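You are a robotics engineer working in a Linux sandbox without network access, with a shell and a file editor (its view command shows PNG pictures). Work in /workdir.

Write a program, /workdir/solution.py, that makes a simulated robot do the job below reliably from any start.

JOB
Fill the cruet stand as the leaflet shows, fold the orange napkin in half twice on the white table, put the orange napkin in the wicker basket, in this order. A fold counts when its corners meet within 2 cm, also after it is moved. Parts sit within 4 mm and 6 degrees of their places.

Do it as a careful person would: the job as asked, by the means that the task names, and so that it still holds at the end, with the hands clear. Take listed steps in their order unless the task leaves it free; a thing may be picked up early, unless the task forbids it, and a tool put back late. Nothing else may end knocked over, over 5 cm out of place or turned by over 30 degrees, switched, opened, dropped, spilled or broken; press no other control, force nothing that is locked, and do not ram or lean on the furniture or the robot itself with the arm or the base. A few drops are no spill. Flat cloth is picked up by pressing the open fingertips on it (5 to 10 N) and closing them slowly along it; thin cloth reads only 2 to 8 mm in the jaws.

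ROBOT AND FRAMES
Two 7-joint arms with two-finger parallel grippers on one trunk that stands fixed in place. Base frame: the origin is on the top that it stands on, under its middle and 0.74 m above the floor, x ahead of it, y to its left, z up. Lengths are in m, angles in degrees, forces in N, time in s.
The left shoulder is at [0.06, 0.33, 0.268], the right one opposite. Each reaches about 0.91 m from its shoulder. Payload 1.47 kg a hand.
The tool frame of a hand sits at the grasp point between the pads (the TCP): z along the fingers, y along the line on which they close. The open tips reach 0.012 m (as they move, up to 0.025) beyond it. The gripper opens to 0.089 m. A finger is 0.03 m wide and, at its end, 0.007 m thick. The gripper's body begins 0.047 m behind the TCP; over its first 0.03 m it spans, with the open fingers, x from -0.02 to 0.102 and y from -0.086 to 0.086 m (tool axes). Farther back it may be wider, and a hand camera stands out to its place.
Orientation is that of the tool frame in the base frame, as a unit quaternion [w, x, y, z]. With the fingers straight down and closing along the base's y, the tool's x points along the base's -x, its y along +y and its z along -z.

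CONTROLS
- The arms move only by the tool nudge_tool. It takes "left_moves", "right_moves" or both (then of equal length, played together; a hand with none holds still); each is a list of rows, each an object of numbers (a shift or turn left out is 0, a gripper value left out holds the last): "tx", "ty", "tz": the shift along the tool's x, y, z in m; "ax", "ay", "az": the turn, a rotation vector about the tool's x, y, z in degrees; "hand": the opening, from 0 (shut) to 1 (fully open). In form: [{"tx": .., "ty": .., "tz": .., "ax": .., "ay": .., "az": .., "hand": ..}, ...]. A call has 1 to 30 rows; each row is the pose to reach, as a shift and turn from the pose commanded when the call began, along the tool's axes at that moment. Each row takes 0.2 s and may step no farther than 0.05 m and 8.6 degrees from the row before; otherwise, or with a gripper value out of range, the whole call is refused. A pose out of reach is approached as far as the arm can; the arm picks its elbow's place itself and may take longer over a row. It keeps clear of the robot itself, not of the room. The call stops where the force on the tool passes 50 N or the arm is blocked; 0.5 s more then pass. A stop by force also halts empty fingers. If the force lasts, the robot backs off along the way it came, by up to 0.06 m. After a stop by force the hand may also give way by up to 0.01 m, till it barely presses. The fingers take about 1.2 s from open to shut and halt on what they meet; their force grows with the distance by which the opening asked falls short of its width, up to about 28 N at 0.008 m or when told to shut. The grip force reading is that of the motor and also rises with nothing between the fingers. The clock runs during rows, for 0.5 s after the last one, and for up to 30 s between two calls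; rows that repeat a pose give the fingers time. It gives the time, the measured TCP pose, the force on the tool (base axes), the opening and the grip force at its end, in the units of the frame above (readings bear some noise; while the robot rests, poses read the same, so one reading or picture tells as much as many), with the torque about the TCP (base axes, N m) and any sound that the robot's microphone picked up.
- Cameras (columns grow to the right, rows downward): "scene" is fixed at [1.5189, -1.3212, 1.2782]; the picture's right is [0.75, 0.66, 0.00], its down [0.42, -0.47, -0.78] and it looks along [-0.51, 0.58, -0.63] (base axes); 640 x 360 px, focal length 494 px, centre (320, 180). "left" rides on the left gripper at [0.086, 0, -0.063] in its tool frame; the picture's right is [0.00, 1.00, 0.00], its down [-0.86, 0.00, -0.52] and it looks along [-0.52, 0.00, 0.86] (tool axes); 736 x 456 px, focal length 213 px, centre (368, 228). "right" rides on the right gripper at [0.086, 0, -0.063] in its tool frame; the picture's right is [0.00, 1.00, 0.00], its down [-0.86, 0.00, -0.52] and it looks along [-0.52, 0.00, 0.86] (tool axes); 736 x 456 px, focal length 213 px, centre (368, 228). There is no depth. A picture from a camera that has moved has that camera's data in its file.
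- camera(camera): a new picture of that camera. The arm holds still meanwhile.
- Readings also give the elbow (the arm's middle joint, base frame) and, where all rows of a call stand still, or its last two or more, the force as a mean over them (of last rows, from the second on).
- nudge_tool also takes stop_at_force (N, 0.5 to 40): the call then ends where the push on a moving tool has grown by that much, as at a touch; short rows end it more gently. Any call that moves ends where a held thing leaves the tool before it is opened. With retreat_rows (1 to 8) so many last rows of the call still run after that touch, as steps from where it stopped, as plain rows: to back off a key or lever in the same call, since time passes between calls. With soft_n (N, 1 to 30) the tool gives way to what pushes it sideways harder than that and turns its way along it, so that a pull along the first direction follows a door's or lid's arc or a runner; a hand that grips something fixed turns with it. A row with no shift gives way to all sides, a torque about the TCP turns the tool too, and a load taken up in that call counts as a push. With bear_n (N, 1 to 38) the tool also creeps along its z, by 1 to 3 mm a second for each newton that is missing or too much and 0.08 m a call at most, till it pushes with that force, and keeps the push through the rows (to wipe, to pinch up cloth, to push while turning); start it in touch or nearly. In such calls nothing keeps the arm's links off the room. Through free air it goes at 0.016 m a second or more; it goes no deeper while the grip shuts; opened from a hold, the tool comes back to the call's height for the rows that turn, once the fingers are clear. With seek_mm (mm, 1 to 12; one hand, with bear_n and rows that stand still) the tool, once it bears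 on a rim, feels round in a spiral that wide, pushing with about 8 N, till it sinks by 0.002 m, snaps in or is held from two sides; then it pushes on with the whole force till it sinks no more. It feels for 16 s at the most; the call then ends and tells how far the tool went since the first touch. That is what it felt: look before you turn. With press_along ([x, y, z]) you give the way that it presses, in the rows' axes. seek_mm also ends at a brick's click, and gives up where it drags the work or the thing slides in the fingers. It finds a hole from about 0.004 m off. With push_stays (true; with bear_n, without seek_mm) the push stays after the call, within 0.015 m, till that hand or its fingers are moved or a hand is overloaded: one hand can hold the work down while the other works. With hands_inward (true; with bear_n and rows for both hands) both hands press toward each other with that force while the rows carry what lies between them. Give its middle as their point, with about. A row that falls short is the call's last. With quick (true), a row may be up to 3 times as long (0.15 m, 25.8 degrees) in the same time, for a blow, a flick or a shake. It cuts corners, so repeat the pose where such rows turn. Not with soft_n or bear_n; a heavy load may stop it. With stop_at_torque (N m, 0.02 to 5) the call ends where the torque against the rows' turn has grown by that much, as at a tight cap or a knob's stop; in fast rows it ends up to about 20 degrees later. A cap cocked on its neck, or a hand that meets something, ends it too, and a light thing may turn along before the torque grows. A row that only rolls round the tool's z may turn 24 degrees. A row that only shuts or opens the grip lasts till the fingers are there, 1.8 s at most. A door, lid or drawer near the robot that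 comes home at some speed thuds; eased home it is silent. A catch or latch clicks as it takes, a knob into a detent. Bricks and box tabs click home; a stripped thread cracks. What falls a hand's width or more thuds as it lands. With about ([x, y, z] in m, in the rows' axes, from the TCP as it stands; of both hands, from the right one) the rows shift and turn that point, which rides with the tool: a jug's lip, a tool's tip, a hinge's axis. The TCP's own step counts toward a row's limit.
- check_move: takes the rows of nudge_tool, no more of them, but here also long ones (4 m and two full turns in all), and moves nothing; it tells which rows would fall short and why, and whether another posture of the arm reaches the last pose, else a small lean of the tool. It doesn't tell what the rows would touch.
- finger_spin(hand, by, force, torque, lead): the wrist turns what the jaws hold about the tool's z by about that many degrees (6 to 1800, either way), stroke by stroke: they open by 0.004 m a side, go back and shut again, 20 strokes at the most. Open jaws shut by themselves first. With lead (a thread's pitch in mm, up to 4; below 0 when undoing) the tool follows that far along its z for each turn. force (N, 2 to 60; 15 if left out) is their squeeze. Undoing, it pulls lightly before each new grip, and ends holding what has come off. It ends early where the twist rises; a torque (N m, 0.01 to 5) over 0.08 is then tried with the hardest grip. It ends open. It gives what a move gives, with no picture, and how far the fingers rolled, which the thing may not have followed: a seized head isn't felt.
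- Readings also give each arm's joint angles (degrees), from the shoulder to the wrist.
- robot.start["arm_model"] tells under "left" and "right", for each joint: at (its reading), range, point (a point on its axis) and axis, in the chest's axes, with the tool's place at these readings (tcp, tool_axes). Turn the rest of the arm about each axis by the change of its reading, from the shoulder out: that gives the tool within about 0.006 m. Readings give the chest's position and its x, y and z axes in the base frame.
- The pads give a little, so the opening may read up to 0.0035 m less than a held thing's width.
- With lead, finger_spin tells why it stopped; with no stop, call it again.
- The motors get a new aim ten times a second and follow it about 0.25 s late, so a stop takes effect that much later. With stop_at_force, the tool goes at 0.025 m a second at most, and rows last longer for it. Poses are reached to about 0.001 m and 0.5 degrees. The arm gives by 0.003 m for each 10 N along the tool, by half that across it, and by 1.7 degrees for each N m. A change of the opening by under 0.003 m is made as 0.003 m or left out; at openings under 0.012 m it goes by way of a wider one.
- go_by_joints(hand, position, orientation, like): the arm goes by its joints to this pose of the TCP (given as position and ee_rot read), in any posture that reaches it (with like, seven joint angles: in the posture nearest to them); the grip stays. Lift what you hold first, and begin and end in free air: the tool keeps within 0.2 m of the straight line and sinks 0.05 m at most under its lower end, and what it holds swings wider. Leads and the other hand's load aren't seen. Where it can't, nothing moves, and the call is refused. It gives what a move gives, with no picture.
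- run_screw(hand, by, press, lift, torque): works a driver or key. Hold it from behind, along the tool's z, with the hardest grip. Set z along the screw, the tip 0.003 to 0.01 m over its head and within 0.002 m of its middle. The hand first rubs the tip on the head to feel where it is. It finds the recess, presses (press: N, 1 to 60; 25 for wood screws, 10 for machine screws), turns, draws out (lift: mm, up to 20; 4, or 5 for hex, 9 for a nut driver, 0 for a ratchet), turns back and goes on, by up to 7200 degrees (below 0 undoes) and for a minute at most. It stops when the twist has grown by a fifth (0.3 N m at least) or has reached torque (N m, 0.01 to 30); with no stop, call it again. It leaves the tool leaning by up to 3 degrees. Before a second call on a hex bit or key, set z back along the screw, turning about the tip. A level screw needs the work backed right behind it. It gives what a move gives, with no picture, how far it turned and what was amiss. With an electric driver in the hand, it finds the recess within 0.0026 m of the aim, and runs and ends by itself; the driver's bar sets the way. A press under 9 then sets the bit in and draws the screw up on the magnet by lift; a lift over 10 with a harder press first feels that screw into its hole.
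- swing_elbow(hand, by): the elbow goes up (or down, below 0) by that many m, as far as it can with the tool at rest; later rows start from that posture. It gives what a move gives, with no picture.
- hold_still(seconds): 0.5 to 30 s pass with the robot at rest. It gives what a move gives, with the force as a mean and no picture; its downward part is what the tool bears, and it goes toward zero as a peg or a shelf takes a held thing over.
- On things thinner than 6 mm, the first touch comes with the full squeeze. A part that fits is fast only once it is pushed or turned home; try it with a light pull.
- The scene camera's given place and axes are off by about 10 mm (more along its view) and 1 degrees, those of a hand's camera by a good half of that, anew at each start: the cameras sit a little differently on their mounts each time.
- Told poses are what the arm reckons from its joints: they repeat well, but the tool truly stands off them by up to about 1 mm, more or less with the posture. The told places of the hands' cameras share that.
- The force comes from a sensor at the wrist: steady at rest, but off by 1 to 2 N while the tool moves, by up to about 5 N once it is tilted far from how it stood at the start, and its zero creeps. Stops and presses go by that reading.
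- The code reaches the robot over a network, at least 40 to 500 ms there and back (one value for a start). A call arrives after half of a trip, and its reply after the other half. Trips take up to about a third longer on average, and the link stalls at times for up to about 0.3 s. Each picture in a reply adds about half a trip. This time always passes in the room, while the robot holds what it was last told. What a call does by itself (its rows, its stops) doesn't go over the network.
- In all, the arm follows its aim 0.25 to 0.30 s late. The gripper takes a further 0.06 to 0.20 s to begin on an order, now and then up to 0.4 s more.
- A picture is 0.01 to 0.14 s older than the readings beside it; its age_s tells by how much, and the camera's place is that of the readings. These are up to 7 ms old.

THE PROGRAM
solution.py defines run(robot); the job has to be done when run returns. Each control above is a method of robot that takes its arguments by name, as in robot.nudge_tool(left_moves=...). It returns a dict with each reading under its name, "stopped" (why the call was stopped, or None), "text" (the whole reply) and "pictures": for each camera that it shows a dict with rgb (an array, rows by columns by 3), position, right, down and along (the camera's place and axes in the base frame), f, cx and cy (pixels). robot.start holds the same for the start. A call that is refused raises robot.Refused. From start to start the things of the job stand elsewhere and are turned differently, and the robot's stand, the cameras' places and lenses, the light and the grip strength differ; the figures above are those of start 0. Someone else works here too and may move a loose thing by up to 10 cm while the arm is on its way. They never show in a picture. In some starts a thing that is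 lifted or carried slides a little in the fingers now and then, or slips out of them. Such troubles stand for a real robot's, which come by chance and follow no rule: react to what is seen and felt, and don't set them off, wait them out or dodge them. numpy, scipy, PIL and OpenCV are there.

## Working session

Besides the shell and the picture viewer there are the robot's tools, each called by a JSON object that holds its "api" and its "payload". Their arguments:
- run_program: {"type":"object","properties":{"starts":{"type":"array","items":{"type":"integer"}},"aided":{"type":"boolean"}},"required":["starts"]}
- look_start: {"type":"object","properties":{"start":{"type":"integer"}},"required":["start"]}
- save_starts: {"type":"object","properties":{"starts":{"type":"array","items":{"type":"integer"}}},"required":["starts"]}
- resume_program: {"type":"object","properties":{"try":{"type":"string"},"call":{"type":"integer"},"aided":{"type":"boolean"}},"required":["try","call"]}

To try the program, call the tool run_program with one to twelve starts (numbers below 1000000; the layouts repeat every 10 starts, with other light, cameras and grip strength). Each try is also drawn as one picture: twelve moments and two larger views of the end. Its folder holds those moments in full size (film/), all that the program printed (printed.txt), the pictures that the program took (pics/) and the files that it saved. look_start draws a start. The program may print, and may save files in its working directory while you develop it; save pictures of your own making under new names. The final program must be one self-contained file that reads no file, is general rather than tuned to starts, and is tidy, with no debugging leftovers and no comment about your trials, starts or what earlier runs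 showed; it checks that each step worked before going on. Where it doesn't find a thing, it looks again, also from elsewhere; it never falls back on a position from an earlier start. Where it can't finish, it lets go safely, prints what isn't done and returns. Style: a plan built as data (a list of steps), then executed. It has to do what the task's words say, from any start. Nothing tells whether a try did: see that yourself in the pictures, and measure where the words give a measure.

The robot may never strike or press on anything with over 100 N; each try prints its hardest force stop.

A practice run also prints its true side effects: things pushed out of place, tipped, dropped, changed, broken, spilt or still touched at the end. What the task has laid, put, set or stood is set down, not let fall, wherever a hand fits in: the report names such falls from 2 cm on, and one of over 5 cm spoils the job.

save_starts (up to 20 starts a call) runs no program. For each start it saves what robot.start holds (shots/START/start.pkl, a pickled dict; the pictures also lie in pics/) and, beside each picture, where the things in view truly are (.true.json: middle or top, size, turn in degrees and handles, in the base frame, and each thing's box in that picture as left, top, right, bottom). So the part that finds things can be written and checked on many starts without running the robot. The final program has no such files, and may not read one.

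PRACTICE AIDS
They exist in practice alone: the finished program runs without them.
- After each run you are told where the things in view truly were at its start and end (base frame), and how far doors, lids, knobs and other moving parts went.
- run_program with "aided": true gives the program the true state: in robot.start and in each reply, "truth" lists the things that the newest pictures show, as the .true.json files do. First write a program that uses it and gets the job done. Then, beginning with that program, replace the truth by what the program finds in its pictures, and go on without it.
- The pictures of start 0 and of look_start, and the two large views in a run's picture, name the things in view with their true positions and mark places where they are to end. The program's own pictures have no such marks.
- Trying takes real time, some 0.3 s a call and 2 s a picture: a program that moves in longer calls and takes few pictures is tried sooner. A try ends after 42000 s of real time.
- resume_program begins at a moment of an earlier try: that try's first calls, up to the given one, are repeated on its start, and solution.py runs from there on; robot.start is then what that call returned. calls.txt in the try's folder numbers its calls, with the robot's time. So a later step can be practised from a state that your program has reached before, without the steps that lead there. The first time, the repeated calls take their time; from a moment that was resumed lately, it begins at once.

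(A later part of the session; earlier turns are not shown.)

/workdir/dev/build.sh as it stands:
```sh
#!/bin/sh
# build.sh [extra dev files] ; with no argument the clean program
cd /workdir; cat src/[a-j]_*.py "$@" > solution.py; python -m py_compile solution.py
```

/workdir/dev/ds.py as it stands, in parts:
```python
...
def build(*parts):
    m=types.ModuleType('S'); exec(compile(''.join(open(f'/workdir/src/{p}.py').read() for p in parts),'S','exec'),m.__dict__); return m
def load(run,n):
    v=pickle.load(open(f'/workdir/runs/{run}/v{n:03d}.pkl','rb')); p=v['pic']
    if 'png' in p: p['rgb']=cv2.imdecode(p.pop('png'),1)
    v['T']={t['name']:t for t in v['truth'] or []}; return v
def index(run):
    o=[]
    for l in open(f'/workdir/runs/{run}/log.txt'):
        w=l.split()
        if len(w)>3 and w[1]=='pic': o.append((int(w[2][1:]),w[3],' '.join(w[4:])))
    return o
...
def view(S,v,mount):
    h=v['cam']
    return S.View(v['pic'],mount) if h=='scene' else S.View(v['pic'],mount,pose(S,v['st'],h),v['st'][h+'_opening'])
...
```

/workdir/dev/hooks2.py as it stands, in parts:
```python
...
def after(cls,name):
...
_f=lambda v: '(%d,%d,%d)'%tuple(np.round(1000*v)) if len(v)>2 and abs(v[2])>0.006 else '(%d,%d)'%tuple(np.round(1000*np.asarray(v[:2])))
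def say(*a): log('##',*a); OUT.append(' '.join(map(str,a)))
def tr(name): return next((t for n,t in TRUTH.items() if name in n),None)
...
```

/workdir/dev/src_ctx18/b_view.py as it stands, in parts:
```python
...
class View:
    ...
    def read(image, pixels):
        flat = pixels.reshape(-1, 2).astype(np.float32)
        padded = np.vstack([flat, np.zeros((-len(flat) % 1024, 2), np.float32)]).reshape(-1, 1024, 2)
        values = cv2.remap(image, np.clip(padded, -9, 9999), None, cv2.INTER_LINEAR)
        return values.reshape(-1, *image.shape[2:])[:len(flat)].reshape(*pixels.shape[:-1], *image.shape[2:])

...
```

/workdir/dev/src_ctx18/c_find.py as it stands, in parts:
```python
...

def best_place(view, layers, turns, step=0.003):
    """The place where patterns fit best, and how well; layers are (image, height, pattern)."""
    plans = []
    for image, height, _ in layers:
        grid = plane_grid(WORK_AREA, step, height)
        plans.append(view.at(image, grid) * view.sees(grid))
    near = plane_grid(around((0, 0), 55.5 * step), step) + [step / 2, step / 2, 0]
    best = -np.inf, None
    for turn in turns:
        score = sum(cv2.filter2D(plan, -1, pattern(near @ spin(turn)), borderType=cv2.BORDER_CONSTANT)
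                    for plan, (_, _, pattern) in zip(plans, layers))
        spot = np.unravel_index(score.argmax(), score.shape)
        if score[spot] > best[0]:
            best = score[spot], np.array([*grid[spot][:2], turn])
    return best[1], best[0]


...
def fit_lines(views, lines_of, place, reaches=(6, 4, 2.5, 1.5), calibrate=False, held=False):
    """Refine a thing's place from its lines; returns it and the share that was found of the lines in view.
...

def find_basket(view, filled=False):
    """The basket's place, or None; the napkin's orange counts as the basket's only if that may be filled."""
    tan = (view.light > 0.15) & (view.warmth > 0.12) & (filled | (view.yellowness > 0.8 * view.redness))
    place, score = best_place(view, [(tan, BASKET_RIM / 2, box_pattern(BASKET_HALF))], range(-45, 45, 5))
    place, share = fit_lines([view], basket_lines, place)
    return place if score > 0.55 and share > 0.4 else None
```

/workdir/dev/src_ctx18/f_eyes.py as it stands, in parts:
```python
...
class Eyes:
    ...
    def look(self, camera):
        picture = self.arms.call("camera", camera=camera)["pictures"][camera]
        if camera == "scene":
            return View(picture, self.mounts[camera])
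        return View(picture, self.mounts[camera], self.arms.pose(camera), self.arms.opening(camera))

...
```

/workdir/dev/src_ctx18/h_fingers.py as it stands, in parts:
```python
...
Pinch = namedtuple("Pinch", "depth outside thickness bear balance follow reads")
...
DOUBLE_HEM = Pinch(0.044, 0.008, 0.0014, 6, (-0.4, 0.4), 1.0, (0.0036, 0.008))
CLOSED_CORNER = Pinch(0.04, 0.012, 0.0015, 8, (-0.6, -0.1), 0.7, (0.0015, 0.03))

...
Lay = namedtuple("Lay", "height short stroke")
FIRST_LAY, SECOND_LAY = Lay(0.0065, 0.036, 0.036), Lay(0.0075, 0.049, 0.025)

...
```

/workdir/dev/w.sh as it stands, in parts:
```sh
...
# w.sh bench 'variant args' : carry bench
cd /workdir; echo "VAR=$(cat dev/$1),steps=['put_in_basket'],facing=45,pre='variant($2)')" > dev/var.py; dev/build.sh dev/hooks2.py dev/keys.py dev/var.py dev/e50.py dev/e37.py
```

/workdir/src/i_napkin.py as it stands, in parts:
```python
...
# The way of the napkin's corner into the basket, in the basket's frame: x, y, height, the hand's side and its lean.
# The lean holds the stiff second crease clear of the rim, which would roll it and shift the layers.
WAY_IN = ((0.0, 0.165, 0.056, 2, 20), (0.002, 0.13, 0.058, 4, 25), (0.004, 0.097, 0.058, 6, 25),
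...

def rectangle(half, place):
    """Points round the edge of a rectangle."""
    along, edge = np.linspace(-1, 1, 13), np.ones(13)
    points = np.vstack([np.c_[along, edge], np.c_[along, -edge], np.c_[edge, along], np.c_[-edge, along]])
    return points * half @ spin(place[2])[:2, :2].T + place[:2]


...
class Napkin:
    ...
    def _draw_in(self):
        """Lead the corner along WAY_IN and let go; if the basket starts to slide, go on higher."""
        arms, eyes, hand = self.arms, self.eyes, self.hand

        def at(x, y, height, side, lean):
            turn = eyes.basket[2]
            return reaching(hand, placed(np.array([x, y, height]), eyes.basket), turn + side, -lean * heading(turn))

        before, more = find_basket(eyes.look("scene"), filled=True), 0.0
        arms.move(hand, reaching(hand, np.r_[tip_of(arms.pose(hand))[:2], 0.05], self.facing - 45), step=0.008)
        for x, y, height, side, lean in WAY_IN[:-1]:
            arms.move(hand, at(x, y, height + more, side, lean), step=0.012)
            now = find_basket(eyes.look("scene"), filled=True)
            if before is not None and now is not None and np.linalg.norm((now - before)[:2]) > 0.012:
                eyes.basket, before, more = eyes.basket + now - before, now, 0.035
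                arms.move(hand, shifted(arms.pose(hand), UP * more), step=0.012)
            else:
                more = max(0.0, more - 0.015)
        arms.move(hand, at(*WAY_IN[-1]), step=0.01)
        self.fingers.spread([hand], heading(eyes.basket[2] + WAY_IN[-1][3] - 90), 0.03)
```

```bash
cd /workdir; cp -r src dev/src_ctx19; python - <<'E'
import re
def sub(f,a,b):
    s=open(f).read(); assert s.count(a)==1,(f,a,s.count(a)); open(f,'w').write(s.replace(a,b))
f='src/c_find.py'
sub(f,'''def best_place(view, layers, turns, step=0.003):
    """The place where patterns fit best, and how well; layers are (image, height, pattern)."""
    plans = []
''','''def best_place(view, layers, turns, close_to=None):
    """The place where patterns fit best, and how well; layers are (image, height, pattern)."""
    plans, step = [], 0.003
''')
sub(f,'''    best = -np.inf, None
    for turn in turns:
''','''    allowed = close_to is None or np.abs(grid[..., :2] - close_to[:2]).max(-1) < 0.06
    best = -np.inf, None
    for turn in turns:
''')
sub(f,'''                    for plan, (_, _, pattern) in zip(plans, layers))
''','''                    for plan, (_, _, pattern) in zip(plans, layers)) * allowed
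''')
sub(f,'''def find_basket(view, filled=False):
    """The basket's place, or None; the napkin's orange counts as the basket's only if that may be filled."""
''','''def find_basket(view, filled=False, close_to=None):
    """The basket's place, or None; the napkin's orange counts as the basket's only if that may be filled.

    If it is known to stand close to some place, more of it may be hidden.
    """
''')
sub(f,'''range(-45, 45, 5))
    place, share = fit_lines([view], basket_lines, place)
    return place if score > 0.55 and share > 0.4 else None''','''range(-45, 45, 5), close_to)
    place, share = fit_lines([view], basket_lines, place)
    return place if score > (0.55 if close_to is None else 0.45) and share > 0.4 else None''')
f='src/h_fingers.py'
sub(f,'CLOSED_CORNER = Pinch(0.04,','CLOSED_CORNER = Pinch(0.043,')
sub(f,'Lay(0.0075, 0.049, 0.025)','Lay(0.0075, 0.046, 0.025)')
f='src/i_napkin.py'
s=open(f).read()
a=s.index('# The lean holds the stiff'); b=s.index('\n\ndef rectangle')
s=s[:a]+'''# The corner is lifted no more than it must be to pass the rim, since the layers of hanging cloth shift.
WAY_IN = ((0.008, 0.17, 0.062, -5, 8), (0.015, 0.14, 0.072, -5, 10), (0.022, 0.105, 0.072, -17, 10),
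          (0.03, 0.07, 0.06, -29, 10), (0.009, 0.029, 0.056, -37, 10), (-0.012, -0.012, 0.056, -45, 10),
          (-0.045, -0.045, 0.05, -45, 5), (-0.061, -0.061, 0.018, -45, 0))
'''+s[b:]
open(f,'w').write(s)
sub(f,'''before, more = find_basket(eyes.look("scene"), filled=True), 0.0''','''before, more = find_basket(eyes.look("scene"), close_to=eyes.basket), 0.0''')
sub(f,'''            now = find_basket(eyes.look("scene"), filled=True)
            if before is not None and now is not None and np.linalg.norm((now - before)[:2]) > 0.012:''','''            now = find_basket(eyes.look("scene"), close_to=before) if y > 0 and before is not None else None
            if now is not None and np.linalg.norm((now - before)[:2]) > 0.012:''')
E
cd dev; cat > t64.py <<'E'
from ds import *
import os,time
S=build('a_base','b_view','c_find')
for d in sorted(glob.glob('/workdir/runs/089_start*'))+sorted(glob.glob('/workdir/runs/087_start*'))+sorted(glob.glob('/workdir/runs/088_start*')):
    run=os.path.basename(d); sc=[n for n,c,t in index(run) if c=='scene' and '_draw_in' in t]; o=[]
    if not sc: continue
    p=None
    for n in sc[:6]:
        v=load(run,n); V=view(S,v,np.zeros(6)); t=v['T']['wicker basket']; b=np.array(t['centre'][:2])
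        if p is None: p=np.r_[b,(t['yaw']+45)%90-45]
        t0=time.time(); q=S.find_basket(V,close_to=p); dt=time.time()-t0
        if q is None: o.append('None'); continue
        p=q; e=p[:2]-b
        if not o: e0=e; o.append('(%d,%d)'%(*(1000*e),))
        else: o.append('%d'%(1000*np.linalg.norm(e-e0)))
    print(run[-2:],*o,end=' | ',flush=True)
print(dt)
E
python t64.py; sed -n 80,140p hooks2.py
```

```text
60 (0,9) 0 1 2 1 2 | 61 (-16,-27) 0 1 2 2 2 | 62 (10,1) 1 1 0 0 0 | 63 (-27,1) 0 1 0 0 0 | 64 (-2,-11) 0 2 2 2 2 | 68 (-4,-2) 0 0 0 0 0 | 70 (24,-22) 0 0 0 0 0 | 71 (13,27) 0 0 1 1 2 | 72 (7,3) 0 0 0 0 0 | 73 (5,-31) 0 0 0 0 0 | 74 (-4,20) 0 1 1 0 0 | 78 (-4,0) 0 1 0 0 0 | 51 (3,23) 0 0 0 0 0 | 52 (-2,30) 0 1 1 1 1 | 53 (-7,1) 0 1 0 0 0 | 54 (-6,18) 0 1 1 0 0 | 56 (1,13) 0 1 1 1 1 | 57 (-25,-9) 0 2 2 3 2 | 59 (-11,0) 0 0 0 0 0 | 01 (13,-3) 0 0 0 0 1 | 0.10421323776245117
def _(s,r): log('## bench',r)
@after(Fingers,'pinch')
def _(s,r,p,at,inward): say('o',*['%.1f'%(1000*s.arms.opening(h)) for h in at(0.03)],'' if r is True else 'BAD')
@after(Napkin,'fold_once')
def _(s,r):
    n=own()
    if n is not None and s.cloth: say('F1 R',_f((n[0]-n[2])@spin(s.cloth.turn)),'L',_f((n[1]-n[3])@spin(s.cloth.turn)),'|')
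def tell(name):
    n=own()
    if n is not None: n=n[[2,0,1,3]]; say(name,*[_f(v-n[0]) for v in n[1:]],'MAX',int(1000*max(np.linalg.norm(a-b) for a in n for b in n)),'z',int(1000*tr('orange napkin')['top_z']),'|')
@after(Napkin,'fold_again')
def _(s,r): tell('F2')
@after(Napkin,'put_in_basket')
def _(s,r): tell('BASKET')
_run=run
def run(robot):
    try: _run(robot)
    except Exception: print(traceback.format_exc()[-900:])
    print(*OUT)
```

```bash
cd /workdir; python - <<'E'
s=open('dev/hooks2.py').read()
s=s.replace("@after(Napkin,'put_in_basket')","""B0=[None]
@after(Napkin,'_take_corner')
def _(s,r): t=tr('wicker basket'); B0[0]=t and np.array(t['centre'][:2])
@after(Napkin,'_draw_in')
def _(s,r):
    t=tr('wicker basket')
    if t and B0[0] is not None and np.linalg.norm(t['centre'][:2]-B0[0])>.003: say('SHOVE',_f(t['centre'][:2]-B0[0]))
@after(Napkin,'put_in_basket')""")
open('dev/hooks2.py','w').write(s)
E
dev/build.sh dev/hooks2.py; cd dev; timeout 550 python mock30.py 3 2>&1 | tail -8 | cut -c1-400
```

```text
    self._draw_in()
    ~~~~~~~~~~~~~^^
  File "/workdir/solution.py", line 1823, in wrapped
    try: r=old(self,*a,**k)
           ~~~^^^^^^^^^^^^^
  File "/workdir/solution.py", line 1734, in _draw_in
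    before, more = find_basket(eyes.look("scene"), close_to=eyes.basket), 0.0
           {'calibrate/nudge_tool J7left': -172, 'calibrate/park/glide/nudge_tool J7left': -166, 'slides': [[0.395, 0.403, -15.376], [0.44, 0.445, -0.0], [0.695, 0.418, 43.0]], 'fold_once/lay/lay_over/stroke/nudge_tool r-basket': 9}
```

```bash
cd /workdir/dev; cat mock30.py | head -80
```

```text
import sys; sys.path.insert(0,'/workdir/dev')
from mock import *
import collide, io, contextlib, importlib, time
os.makedirs('/tmp/mock',exist_ok=True); os.chdir('/tmp/mock')
import solution as S
class M(Mock):
    def __init__(s,k):
        super().__init__(k); s.T={t['name']:t for t in s.start['truth']}; s.T['cruet stand']['centre'][1]+=float(os.environ.get('DY',0)); s.W=collide.world(s.T); s.near={}; s.calls=s.pics=0; s.st['time_s']=0
        ty=s.T['white table']['top'][1]; s.W['leaflet']=collide.cKDTree(collide.box((-.1,.1),(-.21,.21),(0,.265))*[0,1,1]+[0.25,ty-.35,0])
    def nudge_tool(s,left_moves=None,right_moves=None,**kw):
        st0=dict(s.st); n=len(left_moves or right_moves); tag=S.TAG(); s.calls+=1
        for i in sorted(set(list(range(1,n,3))+[n])):
            s.st=dict(st0); r=super().nudge_tool(left_moves and left_moves[:i],right_moves and right_moves[:i],**kw)
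            for h in ('left','right'):
                if abs(s.st[h+'_joint angles'][6])>165: s.near[tag+' J7'+h]=int(s.st[h+'_joint angles'][6])
                P=S.Pose(np.array(s.st[h+'_position']),Rot.from_quat(np.roll(s.st[h+'_ee_rot'],-1)).as_matrix())
                if (left_moves if h=='left' else right_moves):
                    S.LEAST_RISE-=3
                    if not S.within_reach(h,P,23): s.near[tag+' reach'+h]=P.p.round(2).tolist()
                    S.LEAST_RISE+=3
            for name,d in collide.gaps(s.st,s.W).items():
                if d<0.012 and not ('put_in_stand' in tag and name[1:]=='-stand'): key=tag+' '+name; s.near[key]=min(s.near.get(key,99),int(d*1000))
        if '_pick' in tag and (right_moves or left_moves)[-1].get('hand')==0: s.st[('right' if right_moves else 'left')+'_opening']=sys._getframe(4).f_locals.get('kind',None).grasp_width if 'kind' in sys._getframe(4).f_locals else 0.025
        if 'pinch' in tag and (left_moves or [{}])[-1].get('hand')==0: s.st['left_opening']=s.st['right_opening']=0.004
        return dict(s.st)
    def camera(s,camera): s.pics+=1; return {'pictures':{camera:{'rgb':np.zeros((2,2,3),np.uint8)}}}
def patch(m):
    T=m.T; st=np.r_[T['cruet stand']['centre'][:2],T['cruet stand']['yaw']-90]; B=T['wicker basket inside']
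    N={'p':np.r_[T['orange napkin']['centre'][:2],0],'h':np.array([.1715,.1715])}
    S.View=lambda *a: S.namedtuple('V','hide_cruet')(lambda *a:0); S.spot_stand=S.fit_stand=S.fit_mount=lambda *a: st; S.fit_lines=lambda *a,**k:(st,1); S.find_basket=lambda v,filled=0: np.r_[B['top'][:2],B['yaw']-90]
    S.find_cruet=lambda v,c,centre,reach,floor:(np.r_[centre[:2] if reach<.2 else next(t for n,t in T.items() if c.name in n)['centre'][:2],floor],.3)
    S.spot_napkin=lambda v:N['p'][:2]; S.find_table_edge=lambda v:T['white table']['top'][1]+.595
    def rim(v,near,basket=None):
        t=np.linspace(-1,1,150); e=t*0+1; P=np.vstack([np.c_[t,e],np.c_[t,-e],np.c_[e,t],np.c_[-e,t]])*N['h']@S.spin(N['p'][2])[:2,:2].T+(near if basket is None else N['p'][:2]); return P,np.ones(len(P),bool)
    S.Cruets._hide_known=lambda *a,**k:0; S.bare_spot=lambda v,near,e:near
    S.napkin_rim=rim; S.Napkin._hem_close_up=lambda s,h,c,hem,i:hem
    def slide(s,h,pl): O[0](s,h,pl); N['p']=N['p']+pl[-1]-pl[0]; m.near.setdefault('slides',[]).append(N['p'].round(3).tolist())
    def lay(s,L,ends,f,*a,**k): O[1](s,L,ends,f,*a,**k); N['p'][:2]+=f*.085; N['h']=np.array([.088,.1715 if len(ends)==2 else .088])
    S.Fingers.slide,S.Fingers.lay_over=slide,lay
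O=S.Fingers.slide,S.Fingers.lay_over
for k in [int(a) for a in sys.argv[1:]] or range(10):
    m=M(k); patch(m); o=io.StringIO(); S.OUT.clear(); t0=time.time()
    with contextlib.redirect_stdout(o): S.run(m)
    print(k,m.calls,m.pics,int(m.st['time_s']),'%.0fs'%(time.time()-t0),o.getvalue().strip()[:700].replace('The stand is filled, and the napkin lies folded in the basket.\n','OK '),m.near)
```

```bash
cd /workdir/dev; sed -i 's/S.find_basket=lambda v,filled=0:/S.find_basket=lambda v,filled=0,close_to=None:/' mock30.py; timeout 550 python mock30.py 3 1 2>&1 | tail -8 | cut -c1-500
```

```text
3 206 59 388 4s OK o 4.0 4.0  o 4.0  o 4.0 {'calibrate/nudge_tool J7left': -172, 'calibrate/park/glide/nudge_tool J7left': -166, 'slides': [[0.395, 0.403, -15.376], [0.44, 0.445, -0.0], [0.695, 0.418, 43.0]], 'fold_once/lay/lay_over/stroke/nudge_tool r-basket': 9}
1 217 61 398 4s OK peppe setdown o 4.0 4.0  o 4.0  o 4.0 {'slides': [[0.403, 0.327, -28.001], [0.44, 0.345, 0.0], [0.688, 0.379, 41.0]]}
```

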